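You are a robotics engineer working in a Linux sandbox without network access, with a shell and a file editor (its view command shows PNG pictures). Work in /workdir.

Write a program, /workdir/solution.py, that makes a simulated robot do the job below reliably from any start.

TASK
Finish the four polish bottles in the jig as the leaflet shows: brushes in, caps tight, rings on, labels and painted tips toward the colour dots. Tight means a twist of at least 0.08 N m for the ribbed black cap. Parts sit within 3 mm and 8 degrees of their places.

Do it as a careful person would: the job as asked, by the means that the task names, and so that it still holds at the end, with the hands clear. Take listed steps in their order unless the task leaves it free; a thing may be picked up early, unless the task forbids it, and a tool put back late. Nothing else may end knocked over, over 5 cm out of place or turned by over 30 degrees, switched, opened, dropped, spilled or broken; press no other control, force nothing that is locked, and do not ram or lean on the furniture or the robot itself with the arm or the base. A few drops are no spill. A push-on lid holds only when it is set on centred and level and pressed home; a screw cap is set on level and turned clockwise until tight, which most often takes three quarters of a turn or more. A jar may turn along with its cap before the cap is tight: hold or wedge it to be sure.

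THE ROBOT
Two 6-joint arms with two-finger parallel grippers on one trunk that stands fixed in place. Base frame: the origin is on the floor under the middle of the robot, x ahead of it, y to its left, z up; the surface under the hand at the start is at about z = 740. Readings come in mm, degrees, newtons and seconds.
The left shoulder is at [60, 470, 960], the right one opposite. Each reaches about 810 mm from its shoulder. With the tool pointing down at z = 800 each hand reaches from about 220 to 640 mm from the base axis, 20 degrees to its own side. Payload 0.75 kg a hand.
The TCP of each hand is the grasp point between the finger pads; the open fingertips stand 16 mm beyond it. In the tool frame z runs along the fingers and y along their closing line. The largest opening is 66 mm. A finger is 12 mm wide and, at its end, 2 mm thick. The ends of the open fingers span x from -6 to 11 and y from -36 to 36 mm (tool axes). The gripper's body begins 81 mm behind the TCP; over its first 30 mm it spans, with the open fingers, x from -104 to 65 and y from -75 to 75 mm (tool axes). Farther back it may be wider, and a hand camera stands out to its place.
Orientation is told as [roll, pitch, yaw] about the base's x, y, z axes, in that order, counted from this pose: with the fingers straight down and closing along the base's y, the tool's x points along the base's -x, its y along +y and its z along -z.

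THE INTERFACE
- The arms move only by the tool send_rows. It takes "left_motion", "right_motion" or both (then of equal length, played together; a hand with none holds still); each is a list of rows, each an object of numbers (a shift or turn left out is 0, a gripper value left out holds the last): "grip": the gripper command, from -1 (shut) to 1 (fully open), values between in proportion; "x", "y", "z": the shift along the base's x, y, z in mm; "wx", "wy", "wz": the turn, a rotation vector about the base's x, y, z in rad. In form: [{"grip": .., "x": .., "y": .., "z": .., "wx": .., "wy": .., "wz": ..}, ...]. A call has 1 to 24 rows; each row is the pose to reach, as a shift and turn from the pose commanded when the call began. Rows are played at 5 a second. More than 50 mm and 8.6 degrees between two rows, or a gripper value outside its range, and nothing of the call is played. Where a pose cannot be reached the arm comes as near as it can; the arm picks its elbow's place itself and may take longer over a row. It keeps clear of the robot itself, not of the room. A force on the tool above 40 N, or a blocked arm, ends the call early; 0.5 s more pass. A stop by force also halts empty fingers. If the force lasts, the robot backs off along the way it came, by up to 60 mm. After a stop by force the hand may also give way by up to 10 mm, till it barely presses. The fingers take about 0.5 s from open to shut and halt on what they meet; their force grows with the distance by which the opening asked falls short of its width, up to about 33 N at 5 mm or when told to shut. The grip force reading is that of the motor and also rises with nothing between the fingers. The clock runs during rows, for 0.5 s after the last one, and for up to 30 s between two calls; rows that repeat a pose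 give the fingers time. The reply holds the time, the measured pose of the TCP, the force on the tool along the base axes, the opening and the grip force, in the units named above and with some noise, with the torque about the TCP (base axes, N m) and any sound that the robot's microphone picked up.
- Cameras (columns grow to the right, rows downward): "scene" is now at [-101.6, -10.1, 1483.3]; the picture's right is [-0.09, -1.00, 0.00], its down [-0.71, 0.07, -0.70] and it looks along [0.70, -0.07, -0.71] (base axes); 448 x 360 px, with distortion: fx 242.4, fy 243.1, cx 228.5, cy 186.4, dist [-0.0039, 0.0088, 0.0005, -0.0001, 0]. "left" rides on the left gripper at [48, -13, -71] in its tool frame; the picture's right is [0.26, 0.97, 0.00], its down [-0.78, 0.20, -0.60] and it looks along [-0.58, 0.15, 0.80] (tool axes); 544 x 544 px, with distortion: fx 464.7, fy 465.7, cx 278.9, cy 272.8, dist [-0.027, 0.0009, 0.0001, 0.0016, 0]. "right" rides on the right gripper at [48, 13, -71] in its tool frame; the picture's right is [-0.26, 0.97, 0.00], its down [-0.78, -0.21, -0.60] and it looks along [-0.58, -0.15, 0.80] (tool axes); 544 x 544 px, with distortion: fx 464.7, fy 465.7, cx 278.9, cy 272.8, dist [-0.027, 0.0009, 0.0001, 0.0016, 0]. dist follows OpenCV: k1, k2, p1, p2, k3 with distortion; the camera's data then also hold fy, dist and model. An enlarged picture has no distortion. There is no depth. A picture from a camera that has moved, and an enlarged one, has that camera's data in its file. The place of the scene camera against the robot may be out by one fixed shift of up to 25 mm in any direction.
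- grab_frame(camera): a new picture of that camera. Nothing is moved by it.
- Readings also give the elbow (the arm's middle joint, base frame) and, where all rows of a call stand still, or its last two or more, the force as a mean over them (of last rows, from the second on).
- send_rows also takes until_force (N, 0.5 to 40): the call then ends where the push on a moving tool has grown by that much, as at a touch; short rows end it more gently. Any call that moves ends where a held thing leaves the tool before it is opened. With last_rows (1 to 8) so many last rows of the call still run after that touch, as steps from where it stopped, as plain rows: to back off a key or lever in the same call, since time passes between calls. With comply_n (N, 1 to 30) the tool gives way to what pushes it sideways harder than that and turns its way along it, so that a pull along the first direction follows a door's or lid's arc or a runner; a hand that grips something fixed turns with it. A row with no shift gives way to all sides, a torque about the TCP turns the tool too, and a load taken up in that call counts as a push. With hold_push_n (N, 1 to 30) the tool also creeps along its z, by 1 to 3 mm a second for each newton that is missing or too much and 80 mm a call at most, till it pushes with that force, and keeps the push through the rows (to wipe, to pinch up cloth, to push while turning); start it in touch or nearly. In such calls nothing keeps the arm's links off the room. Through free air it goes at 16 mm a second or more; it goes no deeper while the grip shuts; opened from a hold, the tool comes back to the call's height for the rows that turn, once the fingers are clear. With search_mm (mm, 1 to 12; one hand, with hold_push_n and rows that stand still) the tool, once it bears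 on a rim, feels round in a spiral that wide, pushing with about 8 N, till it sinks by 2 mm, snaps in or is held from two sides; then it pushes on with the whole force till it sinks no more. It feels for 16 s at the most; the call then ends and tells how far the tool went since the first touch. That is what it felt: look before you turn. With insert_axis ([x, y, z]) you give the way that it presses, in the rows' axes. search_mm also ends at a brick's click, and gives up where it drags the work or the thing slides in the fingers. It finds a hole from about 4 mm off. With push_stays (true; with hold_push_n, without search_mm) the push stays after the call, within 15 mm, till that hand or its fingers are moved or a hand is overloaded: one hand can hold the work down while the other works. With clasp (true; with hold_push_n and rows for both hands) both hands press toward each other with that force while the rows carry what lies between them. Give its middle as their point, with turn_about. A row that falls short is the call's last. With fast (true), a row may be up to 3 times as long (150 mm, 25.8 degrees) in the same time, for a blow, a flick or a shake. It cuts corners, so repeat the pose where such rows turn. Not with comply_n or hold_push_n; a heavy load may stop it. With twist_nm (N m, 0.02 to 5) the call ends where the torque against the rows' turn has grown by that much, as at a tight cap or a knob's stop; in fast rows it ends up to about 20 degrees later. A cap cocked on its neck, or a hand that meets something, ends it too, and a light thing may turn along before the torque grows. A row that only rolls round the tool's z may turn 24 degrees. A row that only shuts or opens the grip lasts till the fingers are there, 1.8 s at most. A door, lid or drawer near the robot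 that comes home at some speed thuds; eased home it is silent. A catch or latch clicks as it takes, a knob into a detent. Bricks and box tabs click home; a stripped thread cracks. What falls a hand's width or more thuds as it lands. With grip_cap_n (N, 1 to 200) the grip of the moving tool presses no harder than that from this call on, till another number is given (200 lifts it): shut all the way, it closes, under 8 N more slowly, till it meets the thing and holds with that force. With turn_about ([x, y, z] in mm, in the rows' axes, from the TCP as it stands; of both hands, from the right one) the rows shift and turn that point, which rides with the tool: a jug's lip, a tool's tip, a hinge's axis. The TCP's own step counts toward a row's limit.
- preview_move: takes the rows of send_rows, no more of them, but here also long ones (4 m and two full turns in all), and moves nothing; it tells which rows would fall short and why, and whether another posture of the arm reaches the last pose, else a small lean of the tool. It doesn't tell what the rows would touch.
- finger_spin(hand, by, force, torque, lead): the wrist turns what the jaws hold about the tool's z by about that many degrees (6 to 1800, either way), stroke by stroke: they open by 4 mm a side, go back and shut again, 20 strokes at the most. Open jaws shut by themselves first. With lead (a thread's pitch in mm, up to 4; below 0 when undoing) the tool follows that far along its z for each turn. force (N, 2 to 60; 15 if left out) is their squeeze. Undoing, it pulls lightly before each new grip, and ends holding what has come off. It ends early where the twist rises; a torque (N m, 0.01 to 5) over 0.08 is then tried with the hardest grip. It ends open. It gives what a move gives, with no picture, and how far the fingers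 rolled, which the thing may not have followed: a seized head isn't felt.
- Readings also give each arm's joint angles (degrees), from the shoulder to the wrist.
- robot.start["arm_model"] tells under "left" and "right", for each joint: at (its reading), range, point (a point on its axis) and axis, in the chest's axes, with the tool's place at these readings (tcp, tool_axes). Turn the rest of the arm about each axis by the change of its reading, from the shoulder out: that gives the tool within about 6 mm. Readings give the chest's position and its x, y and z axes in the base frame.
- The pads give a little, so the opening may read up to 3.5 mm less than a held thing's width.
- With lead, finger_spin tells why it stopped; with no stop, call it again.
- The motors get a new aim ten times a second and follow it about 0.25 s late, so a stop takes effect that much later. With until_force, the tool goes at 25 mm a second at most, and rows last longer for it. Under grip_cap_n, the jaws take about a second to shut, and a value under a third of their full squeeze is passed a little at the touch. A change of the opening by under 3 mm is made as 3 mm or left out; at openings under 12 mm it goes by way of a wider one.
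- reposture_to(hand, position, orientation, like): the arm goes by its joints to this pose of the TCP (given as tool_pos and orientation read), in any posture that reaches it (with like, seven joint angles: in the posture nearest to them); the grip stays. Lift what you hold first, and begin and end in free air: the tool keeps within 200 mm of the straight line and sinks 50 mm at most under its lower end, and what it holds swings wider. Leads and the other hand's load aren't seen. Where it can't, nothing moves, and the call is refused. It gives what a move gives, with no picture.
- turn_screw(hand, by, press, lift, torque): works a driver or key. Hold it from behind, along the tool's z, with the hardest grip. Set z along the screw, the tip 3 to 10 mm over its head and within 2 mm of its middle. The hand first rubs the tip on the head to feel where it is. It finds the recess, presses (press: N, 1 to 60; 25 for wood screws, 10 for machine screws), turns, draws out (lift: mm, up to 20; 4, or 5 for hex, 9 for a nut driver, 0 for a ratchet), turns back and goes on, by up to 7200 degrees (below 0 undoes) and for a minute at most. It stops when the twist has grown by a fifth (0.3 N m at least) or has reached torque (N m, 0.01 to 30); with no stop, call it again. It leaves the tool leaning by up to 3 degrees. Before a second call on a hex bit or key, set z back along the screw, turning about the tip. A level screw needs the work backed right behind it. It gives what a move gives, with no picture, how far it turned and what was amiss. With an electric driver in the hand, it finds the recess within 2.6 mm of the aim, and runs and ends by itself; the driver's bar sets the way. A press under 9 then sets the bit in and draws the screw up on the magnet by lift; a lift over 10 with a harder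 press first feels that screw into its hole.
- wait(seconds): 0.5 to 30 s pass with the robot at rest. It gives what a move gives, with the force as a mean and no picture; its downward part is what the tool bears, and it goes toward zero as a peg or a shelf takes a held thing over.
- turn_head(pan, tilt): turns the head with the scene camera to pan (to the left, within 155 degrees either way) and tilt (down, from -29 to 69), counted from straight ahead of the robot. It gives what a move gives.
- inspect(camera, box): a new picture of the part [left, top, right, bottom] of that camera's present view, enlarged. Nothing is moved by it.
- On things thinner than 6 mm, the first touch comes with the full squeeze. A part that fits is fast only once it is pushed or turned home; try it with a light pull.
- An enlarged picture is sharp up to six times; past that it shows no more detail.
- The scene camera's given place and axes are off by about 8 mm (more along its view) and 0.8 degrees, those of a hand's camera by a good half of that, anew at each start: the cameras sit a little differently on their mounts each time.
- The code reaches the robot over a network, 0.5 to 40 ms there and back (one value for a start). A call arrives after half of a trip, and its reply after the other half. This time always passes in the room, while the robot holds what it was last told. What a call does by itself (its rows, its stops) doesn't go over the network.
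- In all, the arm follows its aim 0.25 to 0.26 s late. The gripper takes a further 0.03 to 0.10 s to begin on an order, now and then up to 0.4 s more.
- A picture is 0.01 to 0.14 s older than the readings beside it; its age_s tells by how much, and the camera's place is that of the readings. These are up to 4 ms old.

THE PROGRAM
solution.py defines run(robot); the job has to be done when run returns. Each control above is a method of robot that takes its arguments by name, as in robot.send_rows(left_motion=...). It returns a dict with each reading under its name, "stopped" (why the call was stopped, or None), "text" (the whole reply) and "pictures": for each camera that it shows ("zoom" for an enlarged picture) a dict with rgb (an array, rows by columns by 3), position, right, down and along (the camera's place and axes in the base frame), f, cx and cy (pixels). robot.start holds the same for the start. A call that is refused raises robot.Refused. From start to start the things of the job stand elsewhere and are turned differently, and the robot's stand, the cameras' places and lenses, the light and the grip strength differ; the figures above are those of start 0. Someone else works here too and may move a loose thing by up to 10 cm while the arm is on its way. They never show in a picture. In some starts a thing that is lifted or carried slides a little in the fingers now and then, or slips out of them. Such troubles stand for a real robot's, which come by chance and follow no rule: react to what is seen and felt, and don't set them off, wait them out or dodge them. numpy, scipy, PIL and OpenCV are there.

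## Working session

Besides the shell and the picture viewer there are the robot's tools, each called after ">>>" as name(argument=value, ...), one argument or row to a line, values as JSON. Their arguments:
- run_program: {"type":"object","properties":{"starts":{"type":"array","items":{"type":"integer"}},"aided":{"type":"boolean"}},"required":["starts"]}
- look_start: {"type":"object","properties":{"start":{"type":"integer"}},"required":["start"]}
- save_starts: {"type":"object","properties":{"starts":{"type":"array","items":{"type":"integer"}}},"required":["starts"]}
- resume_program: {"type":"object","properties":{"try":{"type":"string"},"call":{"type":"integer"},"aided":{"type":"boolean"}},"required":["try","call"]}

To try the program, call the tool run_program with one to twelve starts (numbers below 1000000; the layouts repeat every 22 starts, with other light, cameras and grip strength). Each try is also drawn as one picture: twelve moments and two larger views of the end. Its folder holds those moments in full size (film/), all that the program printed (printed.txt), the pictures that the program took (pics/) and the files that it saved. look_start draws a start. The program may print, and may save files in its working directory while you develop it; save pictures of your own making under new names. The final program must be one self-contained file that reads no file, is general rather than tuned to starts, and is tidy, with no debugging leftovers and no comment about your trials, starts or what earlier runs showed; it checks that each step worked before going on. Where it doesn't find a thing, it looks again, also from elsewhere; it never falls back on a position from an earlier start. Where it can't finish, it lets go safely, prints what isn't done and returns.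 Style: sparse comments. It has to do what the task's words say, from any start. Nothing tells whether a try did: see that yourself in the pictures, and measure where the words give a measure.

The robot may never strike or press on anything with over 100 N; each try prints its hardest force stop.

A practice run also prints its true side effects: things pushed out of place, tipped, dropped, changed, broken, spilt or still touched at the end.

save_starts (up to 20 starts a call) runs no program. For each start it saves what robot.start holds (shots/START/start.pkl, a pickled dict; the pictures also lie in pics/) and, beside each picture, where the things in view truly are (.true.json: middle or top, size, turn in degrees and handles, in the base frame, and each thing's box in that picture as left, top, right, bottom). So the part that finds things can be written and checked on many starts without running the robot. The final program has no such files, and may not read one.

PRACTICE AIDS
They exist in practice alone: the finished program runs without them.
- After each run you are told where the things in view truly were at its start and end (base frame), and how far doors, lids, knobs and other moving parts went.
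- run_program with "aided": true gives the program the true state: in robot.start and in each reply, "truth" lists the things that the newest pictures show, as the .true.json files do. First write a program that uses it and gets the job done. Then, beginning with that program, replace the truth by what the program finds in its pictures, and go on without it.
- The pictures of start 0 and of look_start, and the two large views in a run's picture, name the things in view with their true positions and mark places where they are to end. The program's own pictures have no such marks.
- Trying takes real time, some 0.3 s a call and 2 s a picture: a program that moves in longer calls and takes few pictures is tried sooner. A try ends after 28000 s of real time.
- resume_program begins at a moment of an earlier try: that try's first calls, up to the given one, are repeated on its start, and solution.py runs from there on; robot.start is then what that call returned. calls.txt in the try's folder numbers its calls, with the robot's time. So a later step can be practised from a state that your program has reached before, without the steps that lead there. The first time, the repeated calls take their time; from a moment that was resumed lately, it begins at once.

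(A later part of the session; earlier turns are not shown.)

```bash
cd /workdir && cat src/50_bench.py
```

```text
# -------------------------------------------------------- looking and moving

class Part(Body):
    """A thing to be placed. It is oriented once its label or its open end is known."""

    def __init__(self, shape, T):
        super().__init__(shape, T)
        self.kind, self.colour = shape.name, shape.tone
        self.located, self.oriented = False, self.kind in ("ring", "brush")
        self.slot, self.done, self.tries, self.grasped, self.views = None, False, 0, 0, []

    @property
    def racked(self):
        return self.kind == "brush" and self.slot is None and self.T[2, 2] > 0.9


AREA = Shape("area", [Solid(lathe((120, 0), (120, 10)))])


def shape_of(kind, slot):
    return {"bottle": bottle(COLOURS[slot]), "ring": ring(COLOURS[slot]), "cap": CAP, "brush": BRUSH}[kind]


class Bench:
    """The robot, what it knows of the things on the table, and how it gets about."""

    def __init__(self, robot):
        self.robot = robot
        self.head = Head(robot)
        self.arms = self.left, self.right = Arm(robot, "left"), Arm(robot, "right")
        self.calibration = Calibration([self.head, *self.arms])
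        self.jig, self.boards, self.parts, self.fixtures = None, [], [], [STAND]
        self.limits = np.array([(200, -450), (790, 540)], float)
        self.random, self.lost, self.trouble = np.random.default_rng(0), None, None

    def supports(self):
        return self.boards + [self.jig] * (self.jig is not None)

    def things(self, *but):
        held = [arm.load for arm in self.arms]
        return [body for body in self.supports() + self.parts if body not in (*but, *held)]

    def obstacles(self, *but):
        return self.fixtures + self.things(*but)

    def nearer(self, at):
        return min(self.arms, key=lambda arm: norm(at - arm.shoulder))

    # ---- moving

    def riders(self, arm):
        """Points of the hand and its load."""
        load = [apply(arm.held, arm.load.shape.surface)] if arm.load else []
        return np.vstack([hand_points(arm.opening), *load])

    def travel(self, arm, q, hold):
        bodies = self.obstacles() + [CLUTTER] * (arm.load is None)
        if not arm.follow(arm.sweep(*route(arm, q, self.riders(arm), bodies)), hold=hold):
            raise Trouble(f"the {arm.name} arm was stopped: {arm.stopped}")

    def go(self, arm, q, hold=2):
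        self.park(self.right if arm is self.left else self.left, 330)
        self.travel(arm, q, hold)

    def park(self, arm, unless_beyond=np.inf):
        T = pose((300, 450 * arm.side, 930), aim(-10 * arm.side))
        if arm.tool()[1, 3] * arm.side < unless_beyond and norm(arm.miss(T)) > 30:
            self.travel(arm, arm.joints(T), 0)

    def overlook(self, at, span):
        """A picture by the scene camera with the arms out of the way."""
        for arm in self.arms:
            self.park(arm)
        return self.head.look(np.array(at, float), span)

    def watch(self, arm, body, earlier=(), wanted=None, distances=(170, 220, 280)):
        """Looks at a thing from a new side, if possible from one of the wanted directions."""
        q, poses, eyes = (np.concatenate(column) for column in
                          zip(*[viewpoints(arm, body.at, distance) for distance in distances]))
        toward = unit(eyes - body.at)
        cost = np.abs(angle(toward, Z) - 42) / 25 + norm(eyes - body.at) / 200 + norm(q - arm.q) / 250
        cost += 0.3 * self.random.random(len(cost))
        for view in earlier:
            cost += 2 * ramp(angle(toward, view.eye - body.at), 55, 10)
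        if wanted is not None:
            cost += 3 * ramp((toward @ wanted.T).max(1), 0.6, 0.2)
        order = np.argsort(cost)[:600]
        order = order[room(poses[order], hand_points(66), self.obstacles() + [CLUTTER], 15) > 12][:60]
        if not len(order):
            raise Trouble(f"no view of the {body.shape.name}")
        points = apply(body.T, body.shape.surface[::7])
        best = min(order, key=lambda i: cost[i] + 4 * hidden(eyes[i], points, self.things(body)).mean())
        if arm.opening < 60:
            arm.set_opening(66, 1)
        self.go(arm, q[best])
        return arm.look(body.at, body.shape.radius + 35)

    def scan(self, at):
        return self.watch(self.nearer(at), Body(AREA, pose(at)), distances=(300,))

    # ---- landmarks

    def find_jig(self, near=None):
        """Looks for the jig with the scene camera and, failing that, with the hands' cameras."""
        places = [near] * (near is not None) + [(520, 40), (350, 0), (520, 200), (520, -150)]
        last = self.jig.T if self.jig else None
        filled = [part.slot for part in self.parts if part.kind == "bottle" and part.slot is not None]
        for count, at in enumerate(places + [(260, 0), (260, -150), (260, 150), (420, 0)] * bool(self.jig)):
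            at = np.r_[at, JIG_TOP]
            view = self.overlook(at, 190) if count < len(places) else self.scan(at)
            for T in [spot_jig(view)] + [last, spot_jig(view, filled=filled)] * bool(filled):
                if T is not None:
                    self.jig = self.jig or Body(JIG, T)
                    self.put_jig(T)
                    self.calibration.mark(self.jig)
                    if self.sight_jig(self.head.look(self.jig.at, 165) if count < len(places) else view, learn=True):
                        return
            if last is not None:
                self.put_jig(last)
        raise Trouble("the jig is not in sight")

    def put_jig(self, T):
        self.jig.T = flat(*T[:2, 3], JIG_TOP, heading(T[:3, 0]))
        for part in self.parts:
            if part.slot is not None:
                part.T = self.jig.T @ part.seat

    def sight_jig(self, view, hiding=(), learn=False):
        """The fit of the jig in a picture, or None. It goes into the calibration or else into the jig's pose."""
        cov = view.camera.doubt(view.q, self.jig.at) + spread(6, 6, 1.5, 0.1, 0.1, 2)
        others = self.things(self.jig) + list(hiding)
        fit = max((Fit([view], JIG, self.jig.T, cov, others, reach, start) for start, reach in
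                   ((spot_jig(view, self.jig.T, cov), 2.5), (None, 6))), key=lambda fit: fit.score)
        if fit.score < 0.6 or fit.count < 40:
            return None
        if learn:
            self.calibration.add(view, fit, self.jig)
        self.put_jig(self.jig.T if learn else fit.T)
        return fit

    def sight_fingers(self, view):
        """Finds how the camera sits on the hand from where the fingers show."""
        arm = view.camera
        screens, view.screens = view.screens, []
        fit = max((Fit([view], screens[0].shape, arm.tool(), spread(6, 6, 6, 0.5, 0.5, 0.5), (), 3.5, arm.tool() @ pose(d))
                   for d in grid(*[(-6, 0, 6)] * 3)), key=lambda fit: fit.score)
        view.screens = screens
        if fit.score > 0.88:
            self.calibration.add(view, fit)
            arm.sighted = True

    def calibrate(self, arm, count):
        """Looks at the jig, each time from where the arm's pose is least certain."""
        if arm.opening < 60:
            arm.set_opening(66, 1)
        for _ in range(2 * count + 1):
            options = []
            for along, distance in ((-50, 170), (50, 170), (0, 240)):
                at = apply(self.jig.T, (along, 0, 0))
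                q, poses, eyes = viewpoints(arm, at, distance)
                across = np.abs(poses[:, :3, 1] @ self.jig.T[:3, 0])
                keep = np.flatnonzero((across < 0.75) & (eyes[:, 2] > at[2] + 0.55 * distance))
                keep = self.random.permutation(keep)[:60]
                keep = keep[room(poses[keep], hand_points(66), self.obstacles() + [CLUTTER]) > 28]
                options += [(np.linalg.slogdet(arm.doubt(q[i], at))[1] - norm(q[i] - arm.q) / 150, q[i]) for i in keep]
            if not options:
                break
            self.go(arm, max(options, key=lambda option: option[0])[1])
            view = arm.look()
            if not arm.sighted:
                self.sight_fingers(view)
            count -= bool(self.sight_jig(view, learn=True))
            if count == 0:
                return
        raise Trouble(f"the {arm.name} hand gets no good view of the jig")

    def find_board(self, shape, side):
        for at, span in (((580, 290 * side), 200), ((520, 250 * side), 260), ((640, 330 * side), 260)):
            fit = spot_board(self.overlook((*at, TABLE), span), shape, [self.jig])
            if fit:
                view = self.head.look(fit.T[:3, 3], 160)
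                fit = Fit([view], shape, fit.T, spread(8, 8, 4, 0.5, 0.5, 2), [self.jig], 5)
                board = Body(shape, flat(*fit.T[:2, 3], TABLE + 8, heading(fit.T[:3, 0])))
                self.calibration.mark(board)
                self.calibration.add(view, fit, board)
                if shape is BRUSH_BOARD:
                    self.parts = [part for part in self.parts if not part.racked]
                    self.parts += [Part(BRUSH, pose(at + board.at - fit.T[:3, 3])) for at in racked_brushes(view, fit.T)]
                return board
        raise Trouble("a board is not in sight")

    def find_boards(self):
        """Finds the two boards and, from them, the leaflet behind and the other job at the side."""
        self.boards = [self.find_board(BOTTLE_BOARD, 1), self.find_board(BRUSH_BOARD, -1)]
        if len(self.fixtures) == 1:
            back, edge = self.boards[0].at[0] + 164, self.boards[1].at[1] - 205
            leaflet = np.vstack([grid((back, 950), (-700, 700), (TABLE,)), grid((back + 130, 950), (-700, 700), (1000,))])
            self.fixtures += [Body(Shape("fixture", [Solid(leaflet)]), np.eye(4)),
                              fixture((200, 800), (-700, edge - 15), (700, 830))]
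            self.limits = np.array([(120, edge), (back + 15, 560)])

    # ---- parts

    def seek(self, view, shape, most):
        """Adds things of that shape where the picture has patches of its tone that nothing known accounts for."""
        tried, found = [], []
        thick = int(10 * view.scale(view.on_level(view.size / 2, TABLE))) if shape.name == "cap" else 1
        for _ in range(most):
            known = [apply(body.T, solid.points) for body in self.parts for solid in body.shape.solids
                     if shape.tone in (solid.tone, "black")]
            known += [apply(self.jig.T, mark.points) for mark in JIG.marks[1:]]
            uv, area = view.blobs(shape.tone, 12, known, thick)
            places = view.on_level(uv, TABLE + 18)
            size = area / view.scale(places) ** 2
            inside = np.all((places[:, :2] > self.limits[0]) & (places[:, :2] < self.limits[1]), 1)
            for place in places[inside & (size > 110) & (size < 5000)]:
                if all(norm(place - other) > 4 for other, _ in tried):
                    tried.append((place, detect([view], shape, place, 24, self.things(), self.supports())))
            fits = [fit for _, fit in tried if fit and fit.score > 0.5 and fit.count > 25
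                    and all(norm(fit.T[:3, 3] - part.at) > 15 for part in self.parts if part.kind == shape.name)]
            if not fits:
                break
            found.append(Part(shape, max(fits, key=lambda fit: fit.score).T))
            self.parts.append(found[-1])
        return found

    def missing(self, kind=None):
        """Shapes of the things not yet found, with their numbers."""
        wanted = [(shape_of(kind, slot), 1) for kind in ("bottle", "ring") for slot in range(4)]
        wanted += [(CAP, 4), (BRUSH, 4)]
        counts = [(shape, count - sum((part.kind, part.colour) == (shape.name, shape.tone) for part in self.parts))
                  for shape, count in wanted]
        return [(shape, count) for shape, count in counts if count > 0 and kind in (None, shape.name)]

    def survey(self, kind=None):
        """Looks over the table till all the things, or those of one kind, are found."""
        self.find_boards()
        left, right = (board.at[:2] for board in self.boards)
        tiles = [left, right - (40, 20), (560, 30), (340, -230), (340, 270), (320, 20), (660, -260), (600, 430)]
        for at in [self.lost] * (self.lost is not None) + tiles:
            wanted = self.missing(kind)
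            view = wanted and self.overlook((*at, TABLE + 15), 165)
            for shape, count in wanted:
                self.seek(view, shape, count)

    def search(self, kind):
        """Looks for things of one kind with the hands' cameras, first around the place where one was lost."""
        places = grid((230, 370, 510, 650), range(-350, 491, 140), [TABLE + 10])
        if self.lost is not None:
            places = np.vstack([np.r_[self.lost, TABLE + 10], places[np.argsort(norm(places[:, :2] - self.lost))]])
        wanted = self.missing(kind)
        for at in places:
            view = self.scan(at)
            if any([self.seek(view, shape, count) for shape, count in wanted]):
                return

    def locate(self, part):
        """Measures a loose part from two or more sides, till its label or its open end is known."""
        arm, shape, views = self.nearer(part.at), part.shape, []
        others, signs, fit = self.things(part), np.zeros(4), None
        for _ in range(4):
            wanted = None
            if not part.oriented and fit:
                wanted = (np.array([-quarter(part.T, k)[:3, 1] for k in range(4) if signs[k] > -0.5])
                          if part.kind == "bottle" else np.outer((-1, 1), part.T[:3, 2]))
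                if len(views) >= 2 and wanted[:, 2].max() < -0.5:
                    break
            views.insert(0, self.watch(arm, part, views, wanted))
            span = 8 if fit else 16
            fit = (detect_racked(views, part.at, span, self.boards[1]) if part.racked
                   else detect(views, shape, part.at, span, others, self.supports()))
            if not fit or fit.score < 0.4:
                fit = None
                if len(views) >= 2:
                    break
                continue
            if part.racked:
                step = fit.T[:3, 3] - part.at
                for body in [self.boards[1]] + [other for other in self.parts if other.racked]:
                    body.T = shifted(body.T, step)
            part.T, part.oriented = fit.T, part.kind in ("ring", "brush")
            signs = self.orient(part, views, fit.poses)
            if len(views) >= 2 and part.oriented and fit.score > 0.6:
                break
        if not fit or fit.score < 0.5:
            self.parts.remove(part)
            raise Trouble(f"the {part.kind} is not where it was seen")
        part.located, part.views = True, views

    def orient(self, part, views, poses):
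        """Turns the part's frame to where the pictures show the label or the open end."""
        others = self.things(part)
        if part.kind == "cap":
            signs = sum(bore_signs(view, T, others) for view, T in zip(views, poses))
            part.oriented = abs(signs[0] - signs[1]) > 0.6
            part.T = turned_over(part.T) if signs[1] > signs[0] + 0.1 else part.T
        elif part.kind == "bottle":
            signs = sum(label_signs(view, T, part.colour, others) for view, T in zip(views, poses))
            best, second = np.sort(signs)[:-3:-1]
            part.oriented = best - second > 0.6 and best > -0.3
            if part.oriented:
                part.T = quarter(part.T, signs.argmax())
        else:
            return None
        return signs
```

```bash
cd /workdir && cat src/60_job.py
```

```text
# ----------------------------------------------------------------- the job

STEPS = ("bottle", "brush", "cap", "ring")
TIGHT = 0.08
THREAD = 8.0
SHORTFALLS = {"bottle": 4.0, "brush": 4.0, "cap": 9.0, "ring": 32.0}
SNAGS = {"bottle": (0, 0), "brush": (0, 0), "cap": (3, 10), "ring": (12, 41)}
SEATS = {"bottle": 0.0, "brush": 11.4, "cap": 38.0, "ring": 17.0}
STROKES = {"bottle": POCKET_DEPTH, "brush": 39.0, "cap": 18.0, "ring": 38.0}
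ENDS = {"bottle": -24.0, "brush": -26.0, "cap": -18.0, "ring": -5.0}


def lift_of(part):
    """How far a part has to rise before it is free."""
    return 52.0 if part.racked or (part.kind == "ring" and part.at[2] > JIG_TOP + 12) else 25.0


class Job(Bench):
    def prepare(self):
        self.find_jig()
        for arm in self.arms:
            self.calibrate(arm, 3)
        self.survey()

    def bring_jig(self):
        """Draws the jig to where the arms can work upright over it."""
        pulls = 0
        while remoteness(state_of(self.jig.T)) > (20 if pulls else 30) and pulls < 7:
            slots = [slot for slot in range(4) if all(part.slot != slot for part in self.parts)]
            loose = [body for body in self.things(self.jig) if getattr(body, "slot", None) is None]
            number, slot, end = plan_pull(self.jig.T, slots, loose + [STAND])
            self.pull(self.arms[number], slot, end)
            pulls += 1
        if pulls:
            for arm in self.arms:
                self.calibrate(arm, 3)

    def pull(self, arm, slot, end):
        """Hooks the shut fingers into a pocket and draws it to a point."""
        def hook(at, height):
            out = (at - arm.shoulder[:2])
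            R = aim(heading(out), np.degrees(np.arcsin(np.clip((norm(out) - 570) / 200, 0, 0.6))))
            return pose(np.r_[at, JIG_TOP + height] - R @ (PAD[0], 0, 12), R)

        self.go(arm, arm.joints(hook(apply(self.jig.T, POCKETS[slot])[:2], 55)))
        if not self.sight_jig(arm.look()):
            return self.find_jig(self.jig.at[:2])
        start = apply(self.jig.T, POCKETS[slot])[:2]
        arm.set_opening(0, 2)
        arm.line(hook(start, 22), 12)
        arm.settle(hook(start, 12), within=2)
        arm.line(hook(start, -7), 6)
        if arm.miss(hook(start, -7))[2] > -6:
            end = end + unit(end - start) * 11
            for at in np.linspace(start, end, int(norm(end - start) / 30) + 2)[1:]:
                goal = hook(at, -7)
                step = arm.miss(goal) * (1, 1, 0.7, 1, 1, 1)
                if norm(step[:2]) > 55 or not arm.nudge(step, rows=4):
                    break
            arm.nudge(np.r_[unit(start - end) * 8, 0, 0, 0, 0])
        arm.slack, arm.order = np.zeros(6), arm.nominal(arm.q + sag(arm.q))
        arm.follow(arm.sweep(raised(arm, arm.q, 60)))
        arm.set_opening(66, 0)
        self.find_jig(dragged(state_of(self.jig.T)[None], POCKETS[[slot]], end[None], 95)[-1, 0, :2])

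    # ---- taking a part

    def spots(self, arm, part):
        """Free places on the table where the arm can change its grasp."""
        places = grid(range(270, 421, 25), np.arange(190, 431, 25) * arm.side, [TABLE + 4])
        places = places[np.abs(norm((places - arm.shoulder)[:, :2]) - 375) < 45]
        free = distances(places, self.obstacles(part), 95, -np.inf)
        free += 40 * (part.grasped > 2) * self.random.random(len(free))
        first = free.argmax()
        second = np.argmax(free - 30 * ramp(norm(places - places[first]), 90, 30))
        return places[[first, second], :2]

    def goals(self, kind, slot, base=None):
        """The poses in which a part counts as placed."""
        if base is None:
            base = self.jig.T @ pose(POCKETS[slot] + Z * (24 - POCKET_DEPTH))
        spins = around(15) if kind in ("brush", "cap") else [0]
        return np.array([flat(*base[:2, 3], base[2, 3] + SEATS[kind], heading(self.jig.T[:3, 0]) + spin) for spin in spins])

    def placed(self, kind, slot):
        return next((part for part in self.parts if (part.kind, part.slot) == (kind, slot)), None)

    def plan(self, part, slot):
        goals = self.goals(part.kind, slot)
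        if not part.oriented:
            goals = np.array([quarter(goals[0], k) for k in range(4)])
        for slant in (0, 10, 20):
            moves = [plan_move(arm, part, goals, self.spots(arm, part), self.obstacles(part), lift_of(part), slant, part.oriented)
                     for arm in self.arms if norm(part.at - arm.shoulder) < 800]
            if any(moves):
                return min(filter(None, moves), key=lambda move: move.cost)
        raise Trouble(f"no way to grasp the {part.kind}")

    def pick(self, part, move):
        arm = move.arm
        stand_off = part.T @ move.reach @ pose(Z * -45)
        wide = room(stand_off[None], hand_points(66), self.obstacles())[0] > 12
        if abs(arm.opening - (66 if wide else move.opening)) > 3:
            arm.set_opening(66 if wide else move.opening, 1)
        self.go(arm, arm.joints(stand_off))
        view = arm.look(part.at, part.shape.radius + 25)
        level = levelled(part.shape, part.T, 2) is not None
        cov = spread(5, 5, 2.5, *[0.7 if level else 4] * 2, 5)
        fit = max((Fit([view] + part.views, part.shape, part.T, cov, self.things(part), reach) for reach in (2.5, 6)),
                  key=lambda fit: fit.score)
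        if not fit.count or fit.scores[0] < 0.5:
            part.located = False
            raise Trouble(f"the {part.kind} has moved")
        part.T = fit.T
        tool = part.T @ move.reach
        if abs(arm.opening - move.opening) > 3:
            arm.set_opening(move.opening, 1)
        arm.line(tool @ pose(Z * -32), 12, hold=0)
        arm.settle(tool @ pose(Z * -26), onward=tool[:3, 2], within=1.2, tries=3)
        part.located, part.views = False, []
        if not arm.line(tool, 6, free=False):
            raise Trouble("the hand met something")
        for _ in range(2):
            miss = arm.miss(tool)
            if abs(miss[2]) > 1.5 or norm(miss[:2]) > 2.5:
                arm.nudge(np.r_[np.clip(miss[:3], -5, 5) * 0.8, 0, 0, 0])
        before = arm.tool()
        arm.set_opening(0, 3)
        if abs(arm.opening - move.width + 1) > 3.5:
            raise Trouble(f"the fingers missed the {part.kind}")
        arm.load, arm.held = part, inv(move.grasp)
        part.grasped += 1
        arm.held[[0, 2], 3] += apply(inv(before), part.at)[[0, 2]] - inv(move.reach)[[0, 2], 3]
        self.lift(arm, lift_of(part))

    def lift(self, arm, height):
        up = arm.tool(raised(arm, arm.q, height))
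        if not arm.line(up, 8):
            raise Trouble(f"the {arm.name} arm was stopped: {arm.stopped}")

    def sight_load(self, view):
        """Measures how the part sits in the fingers."""
        arm = view.camera
        part, tool = arm.load, arm.tool()
        axes = block_diag(tool[:3, :3], tool[:3, :3])
        cov = axes @ spread(3, 0.5, 3, 1.5, 6, 1.5) @ axes.T
        fit = max((Fit([view], part.shape, tool @ arm.held, cov, (), reach) for reach in (2, 5)), key=lambda fit: fit.score)
        if fit.score < 0.5:
            return None
        arm.held = inv(tool) @ fit.T
        return fit

    # ---- putting it down

    def lower(self, arm, T, point, beyond=2.0, press=6.0):
        """Goes down till a little beyond a pose or till it bears on something; tells how far it fell short."""
        for count in range(24):
            miss, push = arm.miss(T, point), arm.push()
            if miss[2] > beyond or push > press or (push > 2 and arm.force[2] > 14):
                break
            step = min(np.clip(-miss[2] / 2, 2.5, 4 + 2 * count), press + 2 - push) + max(-push, 0) / 2
            if not arm.nudge(np.r_[miss[:2] * 0.5 * (push < 3), -step, miss[3:] * 0.3], point, int(step / 3) + 1):
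                break
        return -arm.miss(T, point)[2]

    def let_go(self, arm):
        part = arm.load
        part.T, arm.load = arm.tool() @ arm.held, None
        arm.nudge(np.r_[0, 0, max(arm.push(), 0) + 3, 0, 0, 0])
        arm.set_opening(arm.opening + 13, 2)
        self.lift(arm, 45)

    def easiest(self, arm, targets):
        """That one of the poses to which the held part is brought most easily."""
        tools = targets @ inv(arm.held)
        costs = strain(arm, tools)
        if np.isinf(costs.min(initial=np.inf)):
            raise Trouble(f"the {arm.load.kind} cannot be put there with this grasp")
        best = np.argsort(costs)[:8]
        return targets[min(best, key=lambda i: costs[i] + min(crowding(tools[i], arm.opening - 5, self.obstacles(), Z * 40)[0], 9))]

    def set_down(self, arm, target=None):
        part = arm.load
        if target is None:
            target = self.easiest(arm, stages(part, self.spots(arm, part)))
        self.go(arm, arm.joints(shifted(target @ inv(arm.held), Z * 25)))
        self.sight_load(arm.look())
        tool = target @ inv(arm.held)
        arm.line(shifted(tool, Z * 7))
        self.lower(arm, tool, arm.held[:3, 3], 3, 4)
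        self.let_go(arm)
        part.T = resting(part, part.at[:2], target[:3, :3])
        part.located = part.oriented

    def sight_stack(self, view, slot, hiding=()):
        """The pose that a picture gives to the place of a slot's bottle, or None."""
        seen = self.sight_jig(view, hiding)
        if not seen:
            return None
        base = self.placed("bottle", slot)
        if not base:
            return seen.T @ pose(POCKETS[slot] + Z * (24 - POCKET_DEPTH))
        others = self.things(base) + list(hiding)
        fit = Fit([view], base.shape, seen.T @ base.seat, spread(1, 1, 0.3, 0.3, 0.3, 2.5), others, 2.5)
        return fit.T if fit.score > 0.5 else seen.T @ base.seat

    def outlook(self, arm, gate, slot):
        """Joint angles near a pose at which the slot and enough of the jig show past the fingers and their load."""
        own = np.vstack([circle(r, z, 8, POCKETS[slot]) for r, z in ((15, 20), (6, 32), (20, 0))])
        marks = apply(self.jig.T, np.vstack([own] + [mark.points for mark in JIG.marks]))
        shifts = np.vstack([Z * 8] + [circle(r, z, 8) for r, z in ((22, 12), (44, 18), (44, 45), (70, 45))])
        tools = poses_from(gate[:3, 3] + shifts, gate[:3, :3])
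        q, costs = arm.joints(tools), norm(shifts) / 200
        costs += 5 * ramp(room(tools, self.riders(arm), self.obstacles()), 8, 4) + 10 * ~within_limits(q)
        for i, tool in enumerate(tools):
            screens = [Body(fingers(arm.opening), tool), Body(arm.load.shape, tool @ arm.held), STAND]
            shown = np.all(np.abs(arm.pixel(apply(arm.tool() @ inv(tool), marks)) / arm.size - 0.5) < 0.5, 1)
            shown &= ~hidden(apply(tool, arm.mount()[:3, 3]), marks, screens)
            costs[i] += 1 - shown[:len(own)].mean() + ramp(shown[len(own):].sum(), 130, 50)
        return q[costs.argmin()]

    def rock(self, arm, T, point):
        """Keeps a light push on a part that has snagged and works it sideways till it sinks on."""
        back = unit(arm.miss(T, point)[:2])
        aside = back[::-1] * (1, -1)
        for step in (back * 6, aside * 5, aside * -10, aside * 5 - back * 11, back * 5):
            before = arm.miss(T, point)[2]
            arm.nudge(np.r_[step, arm.push() - 5, 0, 0, 0], point, 3)
            if arm.miss(T, point)[2] > before + 2:
                return True
        return False

    def insert(self, arm, slot):
        """Brings the held part over its place, aims with the hand's camera and lowers it."""
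        part, kind = arm.load, arm.load.kind
        above, target = Z * (STROKES[kind] + 4), self.easiest(arm, self.goals(kind, slot))
        for _ in range(3):
            self.go(arm, self.outlook(arm, shifted(target @ inv(arm.held), above), slot))
            view = arm.look()
            self.sight_load(view)
            load = Body(part.shape, arm.tool() @ arm.held)
            base = self.sight_stack(view, slot, [load])
            if base is None:
                raise Trouble("the jig has moved")
            goals = self.goals(kind, slot, base)
            target = goals[np.argmax(goals[:, :3, 0] @ load.T[:3, 0])]
            tool, point = target @ inv(arm.held), apply(arm.held, Z * ENDS[kind])
            arm.line(shifted(tool, above + Z * 10), hold=0)
            arm.settle(shifted(tool, above), point)
            short = self.lower(arm, tool, point)
            for _ in range(3):
                if SNAGS[kind][0] < short < SNAGS[kind][1]:
                    self.rock(arm, tool, point)
                    short = self.lower(arm, tool, point)
            if short < SHORTFALLS[kind]:
                part.slot, part.seat = slot, inv(self.jig.T) @ self.goals(kind, slot)[0]
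                self.let_go(arm)
                return self.put_jig(self.jig.T)
            arm.line(shifted(tool, above + Z * 10))
        raise Trouble(f"the {kind} does not go in")

    def confirm(self, part):
        """Looks whether a part sits in its place and faces the right way; if not, it counts as loose again."""
        arm, views, fit = self.nearer(part.at), [], None
        front = -self.jig.T[None, :3, 1] if part.kind == "bottle" else None
        for _ in range(3):
            views.append(self.watch(arm, part, views, front))
            base = self.sight_stack(views[-1], part.slot)
            if base is None:
                continue
            goal = self.goals(part.kind, part.slot, base)[0]
            cov = spread(1, 1, 3, 3, 3, 12 if part.kind == "ring" else 3)
            fit = max((Fit(views[-1:], part.shape, goal, cov, self.things(part), reach) for reach in (2, 5)),
                      key=lambda fit: fit.score)
            off = gap(fit.T, goal)
            signs = label_signs(views[-1], fit.T, part.colour, self.things(part)) if front is not None else np.zeros(4)
            if (fit.score > 0.55 and norm(off[:3]) < 2.3 and norm(off[3:5]) < 6 and signs[0] > signs[1:].max() - 0.5
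                    and (abs(off[5]) < 5 or part.kind == "brush")):
                part.done = True
                return
        if fit is None:
            raise Trouble("the jig has moved")
        if fit.score < 0.55 or part.kind == "brush":
            self.doubt(part)
        part.slot, part.T, part.views = None, fit.T, views[-1:]
        part.located = part.oriented = part.kind == "ring"
        raise Trouble(f"the {part.kind} does not sit right")

    def doubt(self, part):
        """Looks elsewhere for a part that does not show in its place. If it is not found, it gets another check."""
        self.parts.remove(part)
        self.lost, part.tries = part.at[:2], part.tries + 1
        self.survey(part.kind)
        if self.missing(part.kind) and part.tries < 3:
            self.parts.append(part)
        raise Trouble(f"the {part.kind} does not show in its place")

    # ---- screwing the caps down

    def sight_cap(self, view, cap):
        """The place of a cap's bottle in a picture and the height of the cap over it; the cap may be cocked."""
        base = self.sight_stack(view, cap.slot)
        if base is None:
            raise Trouble("the jig has moved")
        guesses = [pose(base[:3, 3] + Z * height) for height in (31, 38)]
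        guesses += [moved(pose(base[:3, 3] + Z * 41), np.r_[0, 0, 0, lean], base[:3, 3] + Z * 24) for lean in circle(11, 0, 8)]
        fits = [Fit([view], CAP, T, spread(0.7, 0.7, 3, 3, 3, 1), self.things(cap), 3) for T in guesses]
        fit = max(fits, key=lambda fit: fit.score - angle(fit.T[:3, 2], Z) / 200)
        if fit.score < 0.45:
            self.doubt(cap)
        return base[:3, 3], fit.T[2, 3] - base[2, 3]

    def grip_cap(self, arm, at, roll):
        """Rolls the open fingers back and shuts them on the cap."""
        arm.set_opening(36, 2)
        arm.roll(roll - arm.q[5])
        arm.nudge(np.r_[(at - apply(arm.tool(), Z * 8)) * 0.7, 0, 0, 0])
        arm.set_opening(0, 3)
        if abs(arm.opening - 19) > 3:
            raise Trouble("the fingers missed the cap")

    def stroke(self, arm, idle):
        """Turns the cap till the wrist's range ends or the twist stays up; tells by how much it has risen."""
        rises = []
        while arm.q[5] < (160 if rises else 140):
            if not arm.roll(6 if rises else 16, sink=0 if rises else 0.15):
                raise Trouble(f"the {arm.name} arm was stopped: {arm.stopped}")
            rises.append(arm.twist - np.median(idle))
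            if np.mean(rises) < 1.3 * TIGHT:
                rises, idle[:] = [], idle + [arm.twist]
            if len(rises) == 6:
                return np.mean(rises[1:])
        return 0.0

    def screw(self, arm, at):
        """Straightens the cap with two pinches and turns it till the fingers slide on it; tells the twist."""
        idle, twists = [], [0.0]
        for _ in range(5):
            arm.roll(6)
            idle.append(arm.twist)
        for roll in (20, -70):
            self.grip_cap(arm, at, roll)
        for _ in range(7):
            self.grip_cap(arm, at, -158)
            twists.append(self.stroke(arm, idle))
            if max(twists) > 2 * TIGHT or np.count_nonzero(twists) == 3:
                break
        arm.set_opening(36, 2)
        return max(twists)

    def tighten(self, cap):
        arm = self.nearer(cap.at)
        axes = aim(heading(cap.at - arm.shoulder), 0, 30 * cap.tries)
        arm.set_opening(50, 1)
        self.go(arm, arm.joints(pose(cap.at + Z * 58, axes)))
        at = self.sight_cap(arm.look(), cap)[0] + Z * 41
        arm.settle(pose(at + Z * 38, axes), Z * 8, within=1.0)
        if not arm.line(pose(at + Z * 8, axes), 6, free=False):
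            raise Trouble("the hand met something")
        twist = self.screw(arm, at)
        self.lift(arm, 50)
        height = self.sight_cap(self.watch(arm, cap), cap)[1]
        if twist < 1.3 * TIGHT or height > 34:
            raise Trouble("the cap is not tight")
        cap.done, cap.seat = True, shifted(cap.seat, -Z * THREAD)
        self.put_jig(self.jig.T)

    # ---- the whole job

    def fetch(self, kind, slot):
        """A loose part for a slot; if none is known, it is looked for."""
        tone = shape_of(kind, slot).tone
        for look in (None, self.survey, self.search):
            if look:
                look(kind)
            loose = [part for part in self.parts if (part.kind, part.colour, part.slot) == (kind, tone, None)]
            if loose:
                return min(loose, key=lambda part: (part.tries, norm(part.at - self.nearer(part.at).shoulder)))
        raise Trouble(f"no {kind} is in sight")

    def advance(self, kind, slot):
        """Does the next thing that brings a part to its place."""
        part = self.placed(kind, slot)
        if part:
            return self.tighten(part) if kind == "cap" else self.confirm(part)
        arm = next((arm for arm in self.arms if arm.load), None)
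        if arm:
            arm.load.tries += 1
            fresh = arm.load.oriented and (arm.load.tries % 3 or kind == "brush")
            return self.insert(arm, slot) if fresh else self.set_down(arm)
        part = self.fetch(kind, slot)
        part.tries += 1
        if not part.located:
            self.locate(part)
        move = self.plan(part, slot)
        self.pick(part, move)
        part.tries = 0
        return self.insert(move.arm, slot) if move.final else self.set_down(move.arm, move.target)

    def recover(self):
        """Gets the hands free and up, and finds the jig again."""
        for arm in self.arms:
            if arm.load and arm.opening < 3:
                self.lost = (arm.tool() @ arm.held)[:2, 3]
                self.parts.remove(arm.load)
                arm.load = None
            if not arm.load and 3 < arm.opening < 56 and arm.grip < -0.9:
                arm.set_opening(arm.opening + 10)
            if arm.tool()[2, 3] < TABLE + 110:
                arm.line(arm.tool(raised(arm, arm.q, 55)))
        before = self.jig.T
        self.find_jig(self.jig.at[:2])
        if norm(gap(self.jig.T, before)) > 15 and not any(arm.load for arm in self.arms):
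            self.bring_jig()

    def attempt(self, action, *arguments):
        try:
            action(*arguments)
            return True
        except Trouble as trouble:
            self.trouble = trouble
            return False

    def finished(self, kind, slot):
        return getattr(self.placed(kind, slot), "done", False)

    def work(self):
        if not (any(self.attempt(self.prepare) for _ in range(3)) and any(self.attempt(self.bring_jig) for _ in range(4))):
            return
        slots = list(range(4))
        for kind in STEPS:
            tries, slot = dict.fromkeys(slots, 0), None
            while pending := [slot for slot in slots if not self.finished(kind, slot) and tries[slot] < 24]:
                if slot not in pending or not (self.placed(kind, slot) or any(arm.load for arm in self.arms)):
                    slot = min(pending, key=lambda slot: tries[slot] // 3)
                tries[slot] += 1
                if not self.attempt(self.advance, kind, slot):
                    tries[slot] += 1
                    any(self.attempt(self.recover) for _ in range(3))
            self.empty_hands()
            slots = [slot for slot in slots if self.finished(kind, slot)]

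    def empty_hands(self):
        for arm in self.arms:
            for _ in range(3):
                if arm.load and not self.attempt(self.set_down, arm):
                    self.attempt(self.recover)


def run(robot):
    job = Job(robot)
    job.work()
    job.empty_hands()
    for arm in job.arms:
        job.attempt(job.park, arm)
    undone = [f"{kind} of the {COLOURS[slot]} place" for kind in STEPS for slot in range(4) if not job.finished(kind, slot)]
    print(f"Not done ({job.trouble}): {', '.join(undone)}." if undone else "All four bottles are finished.")
```

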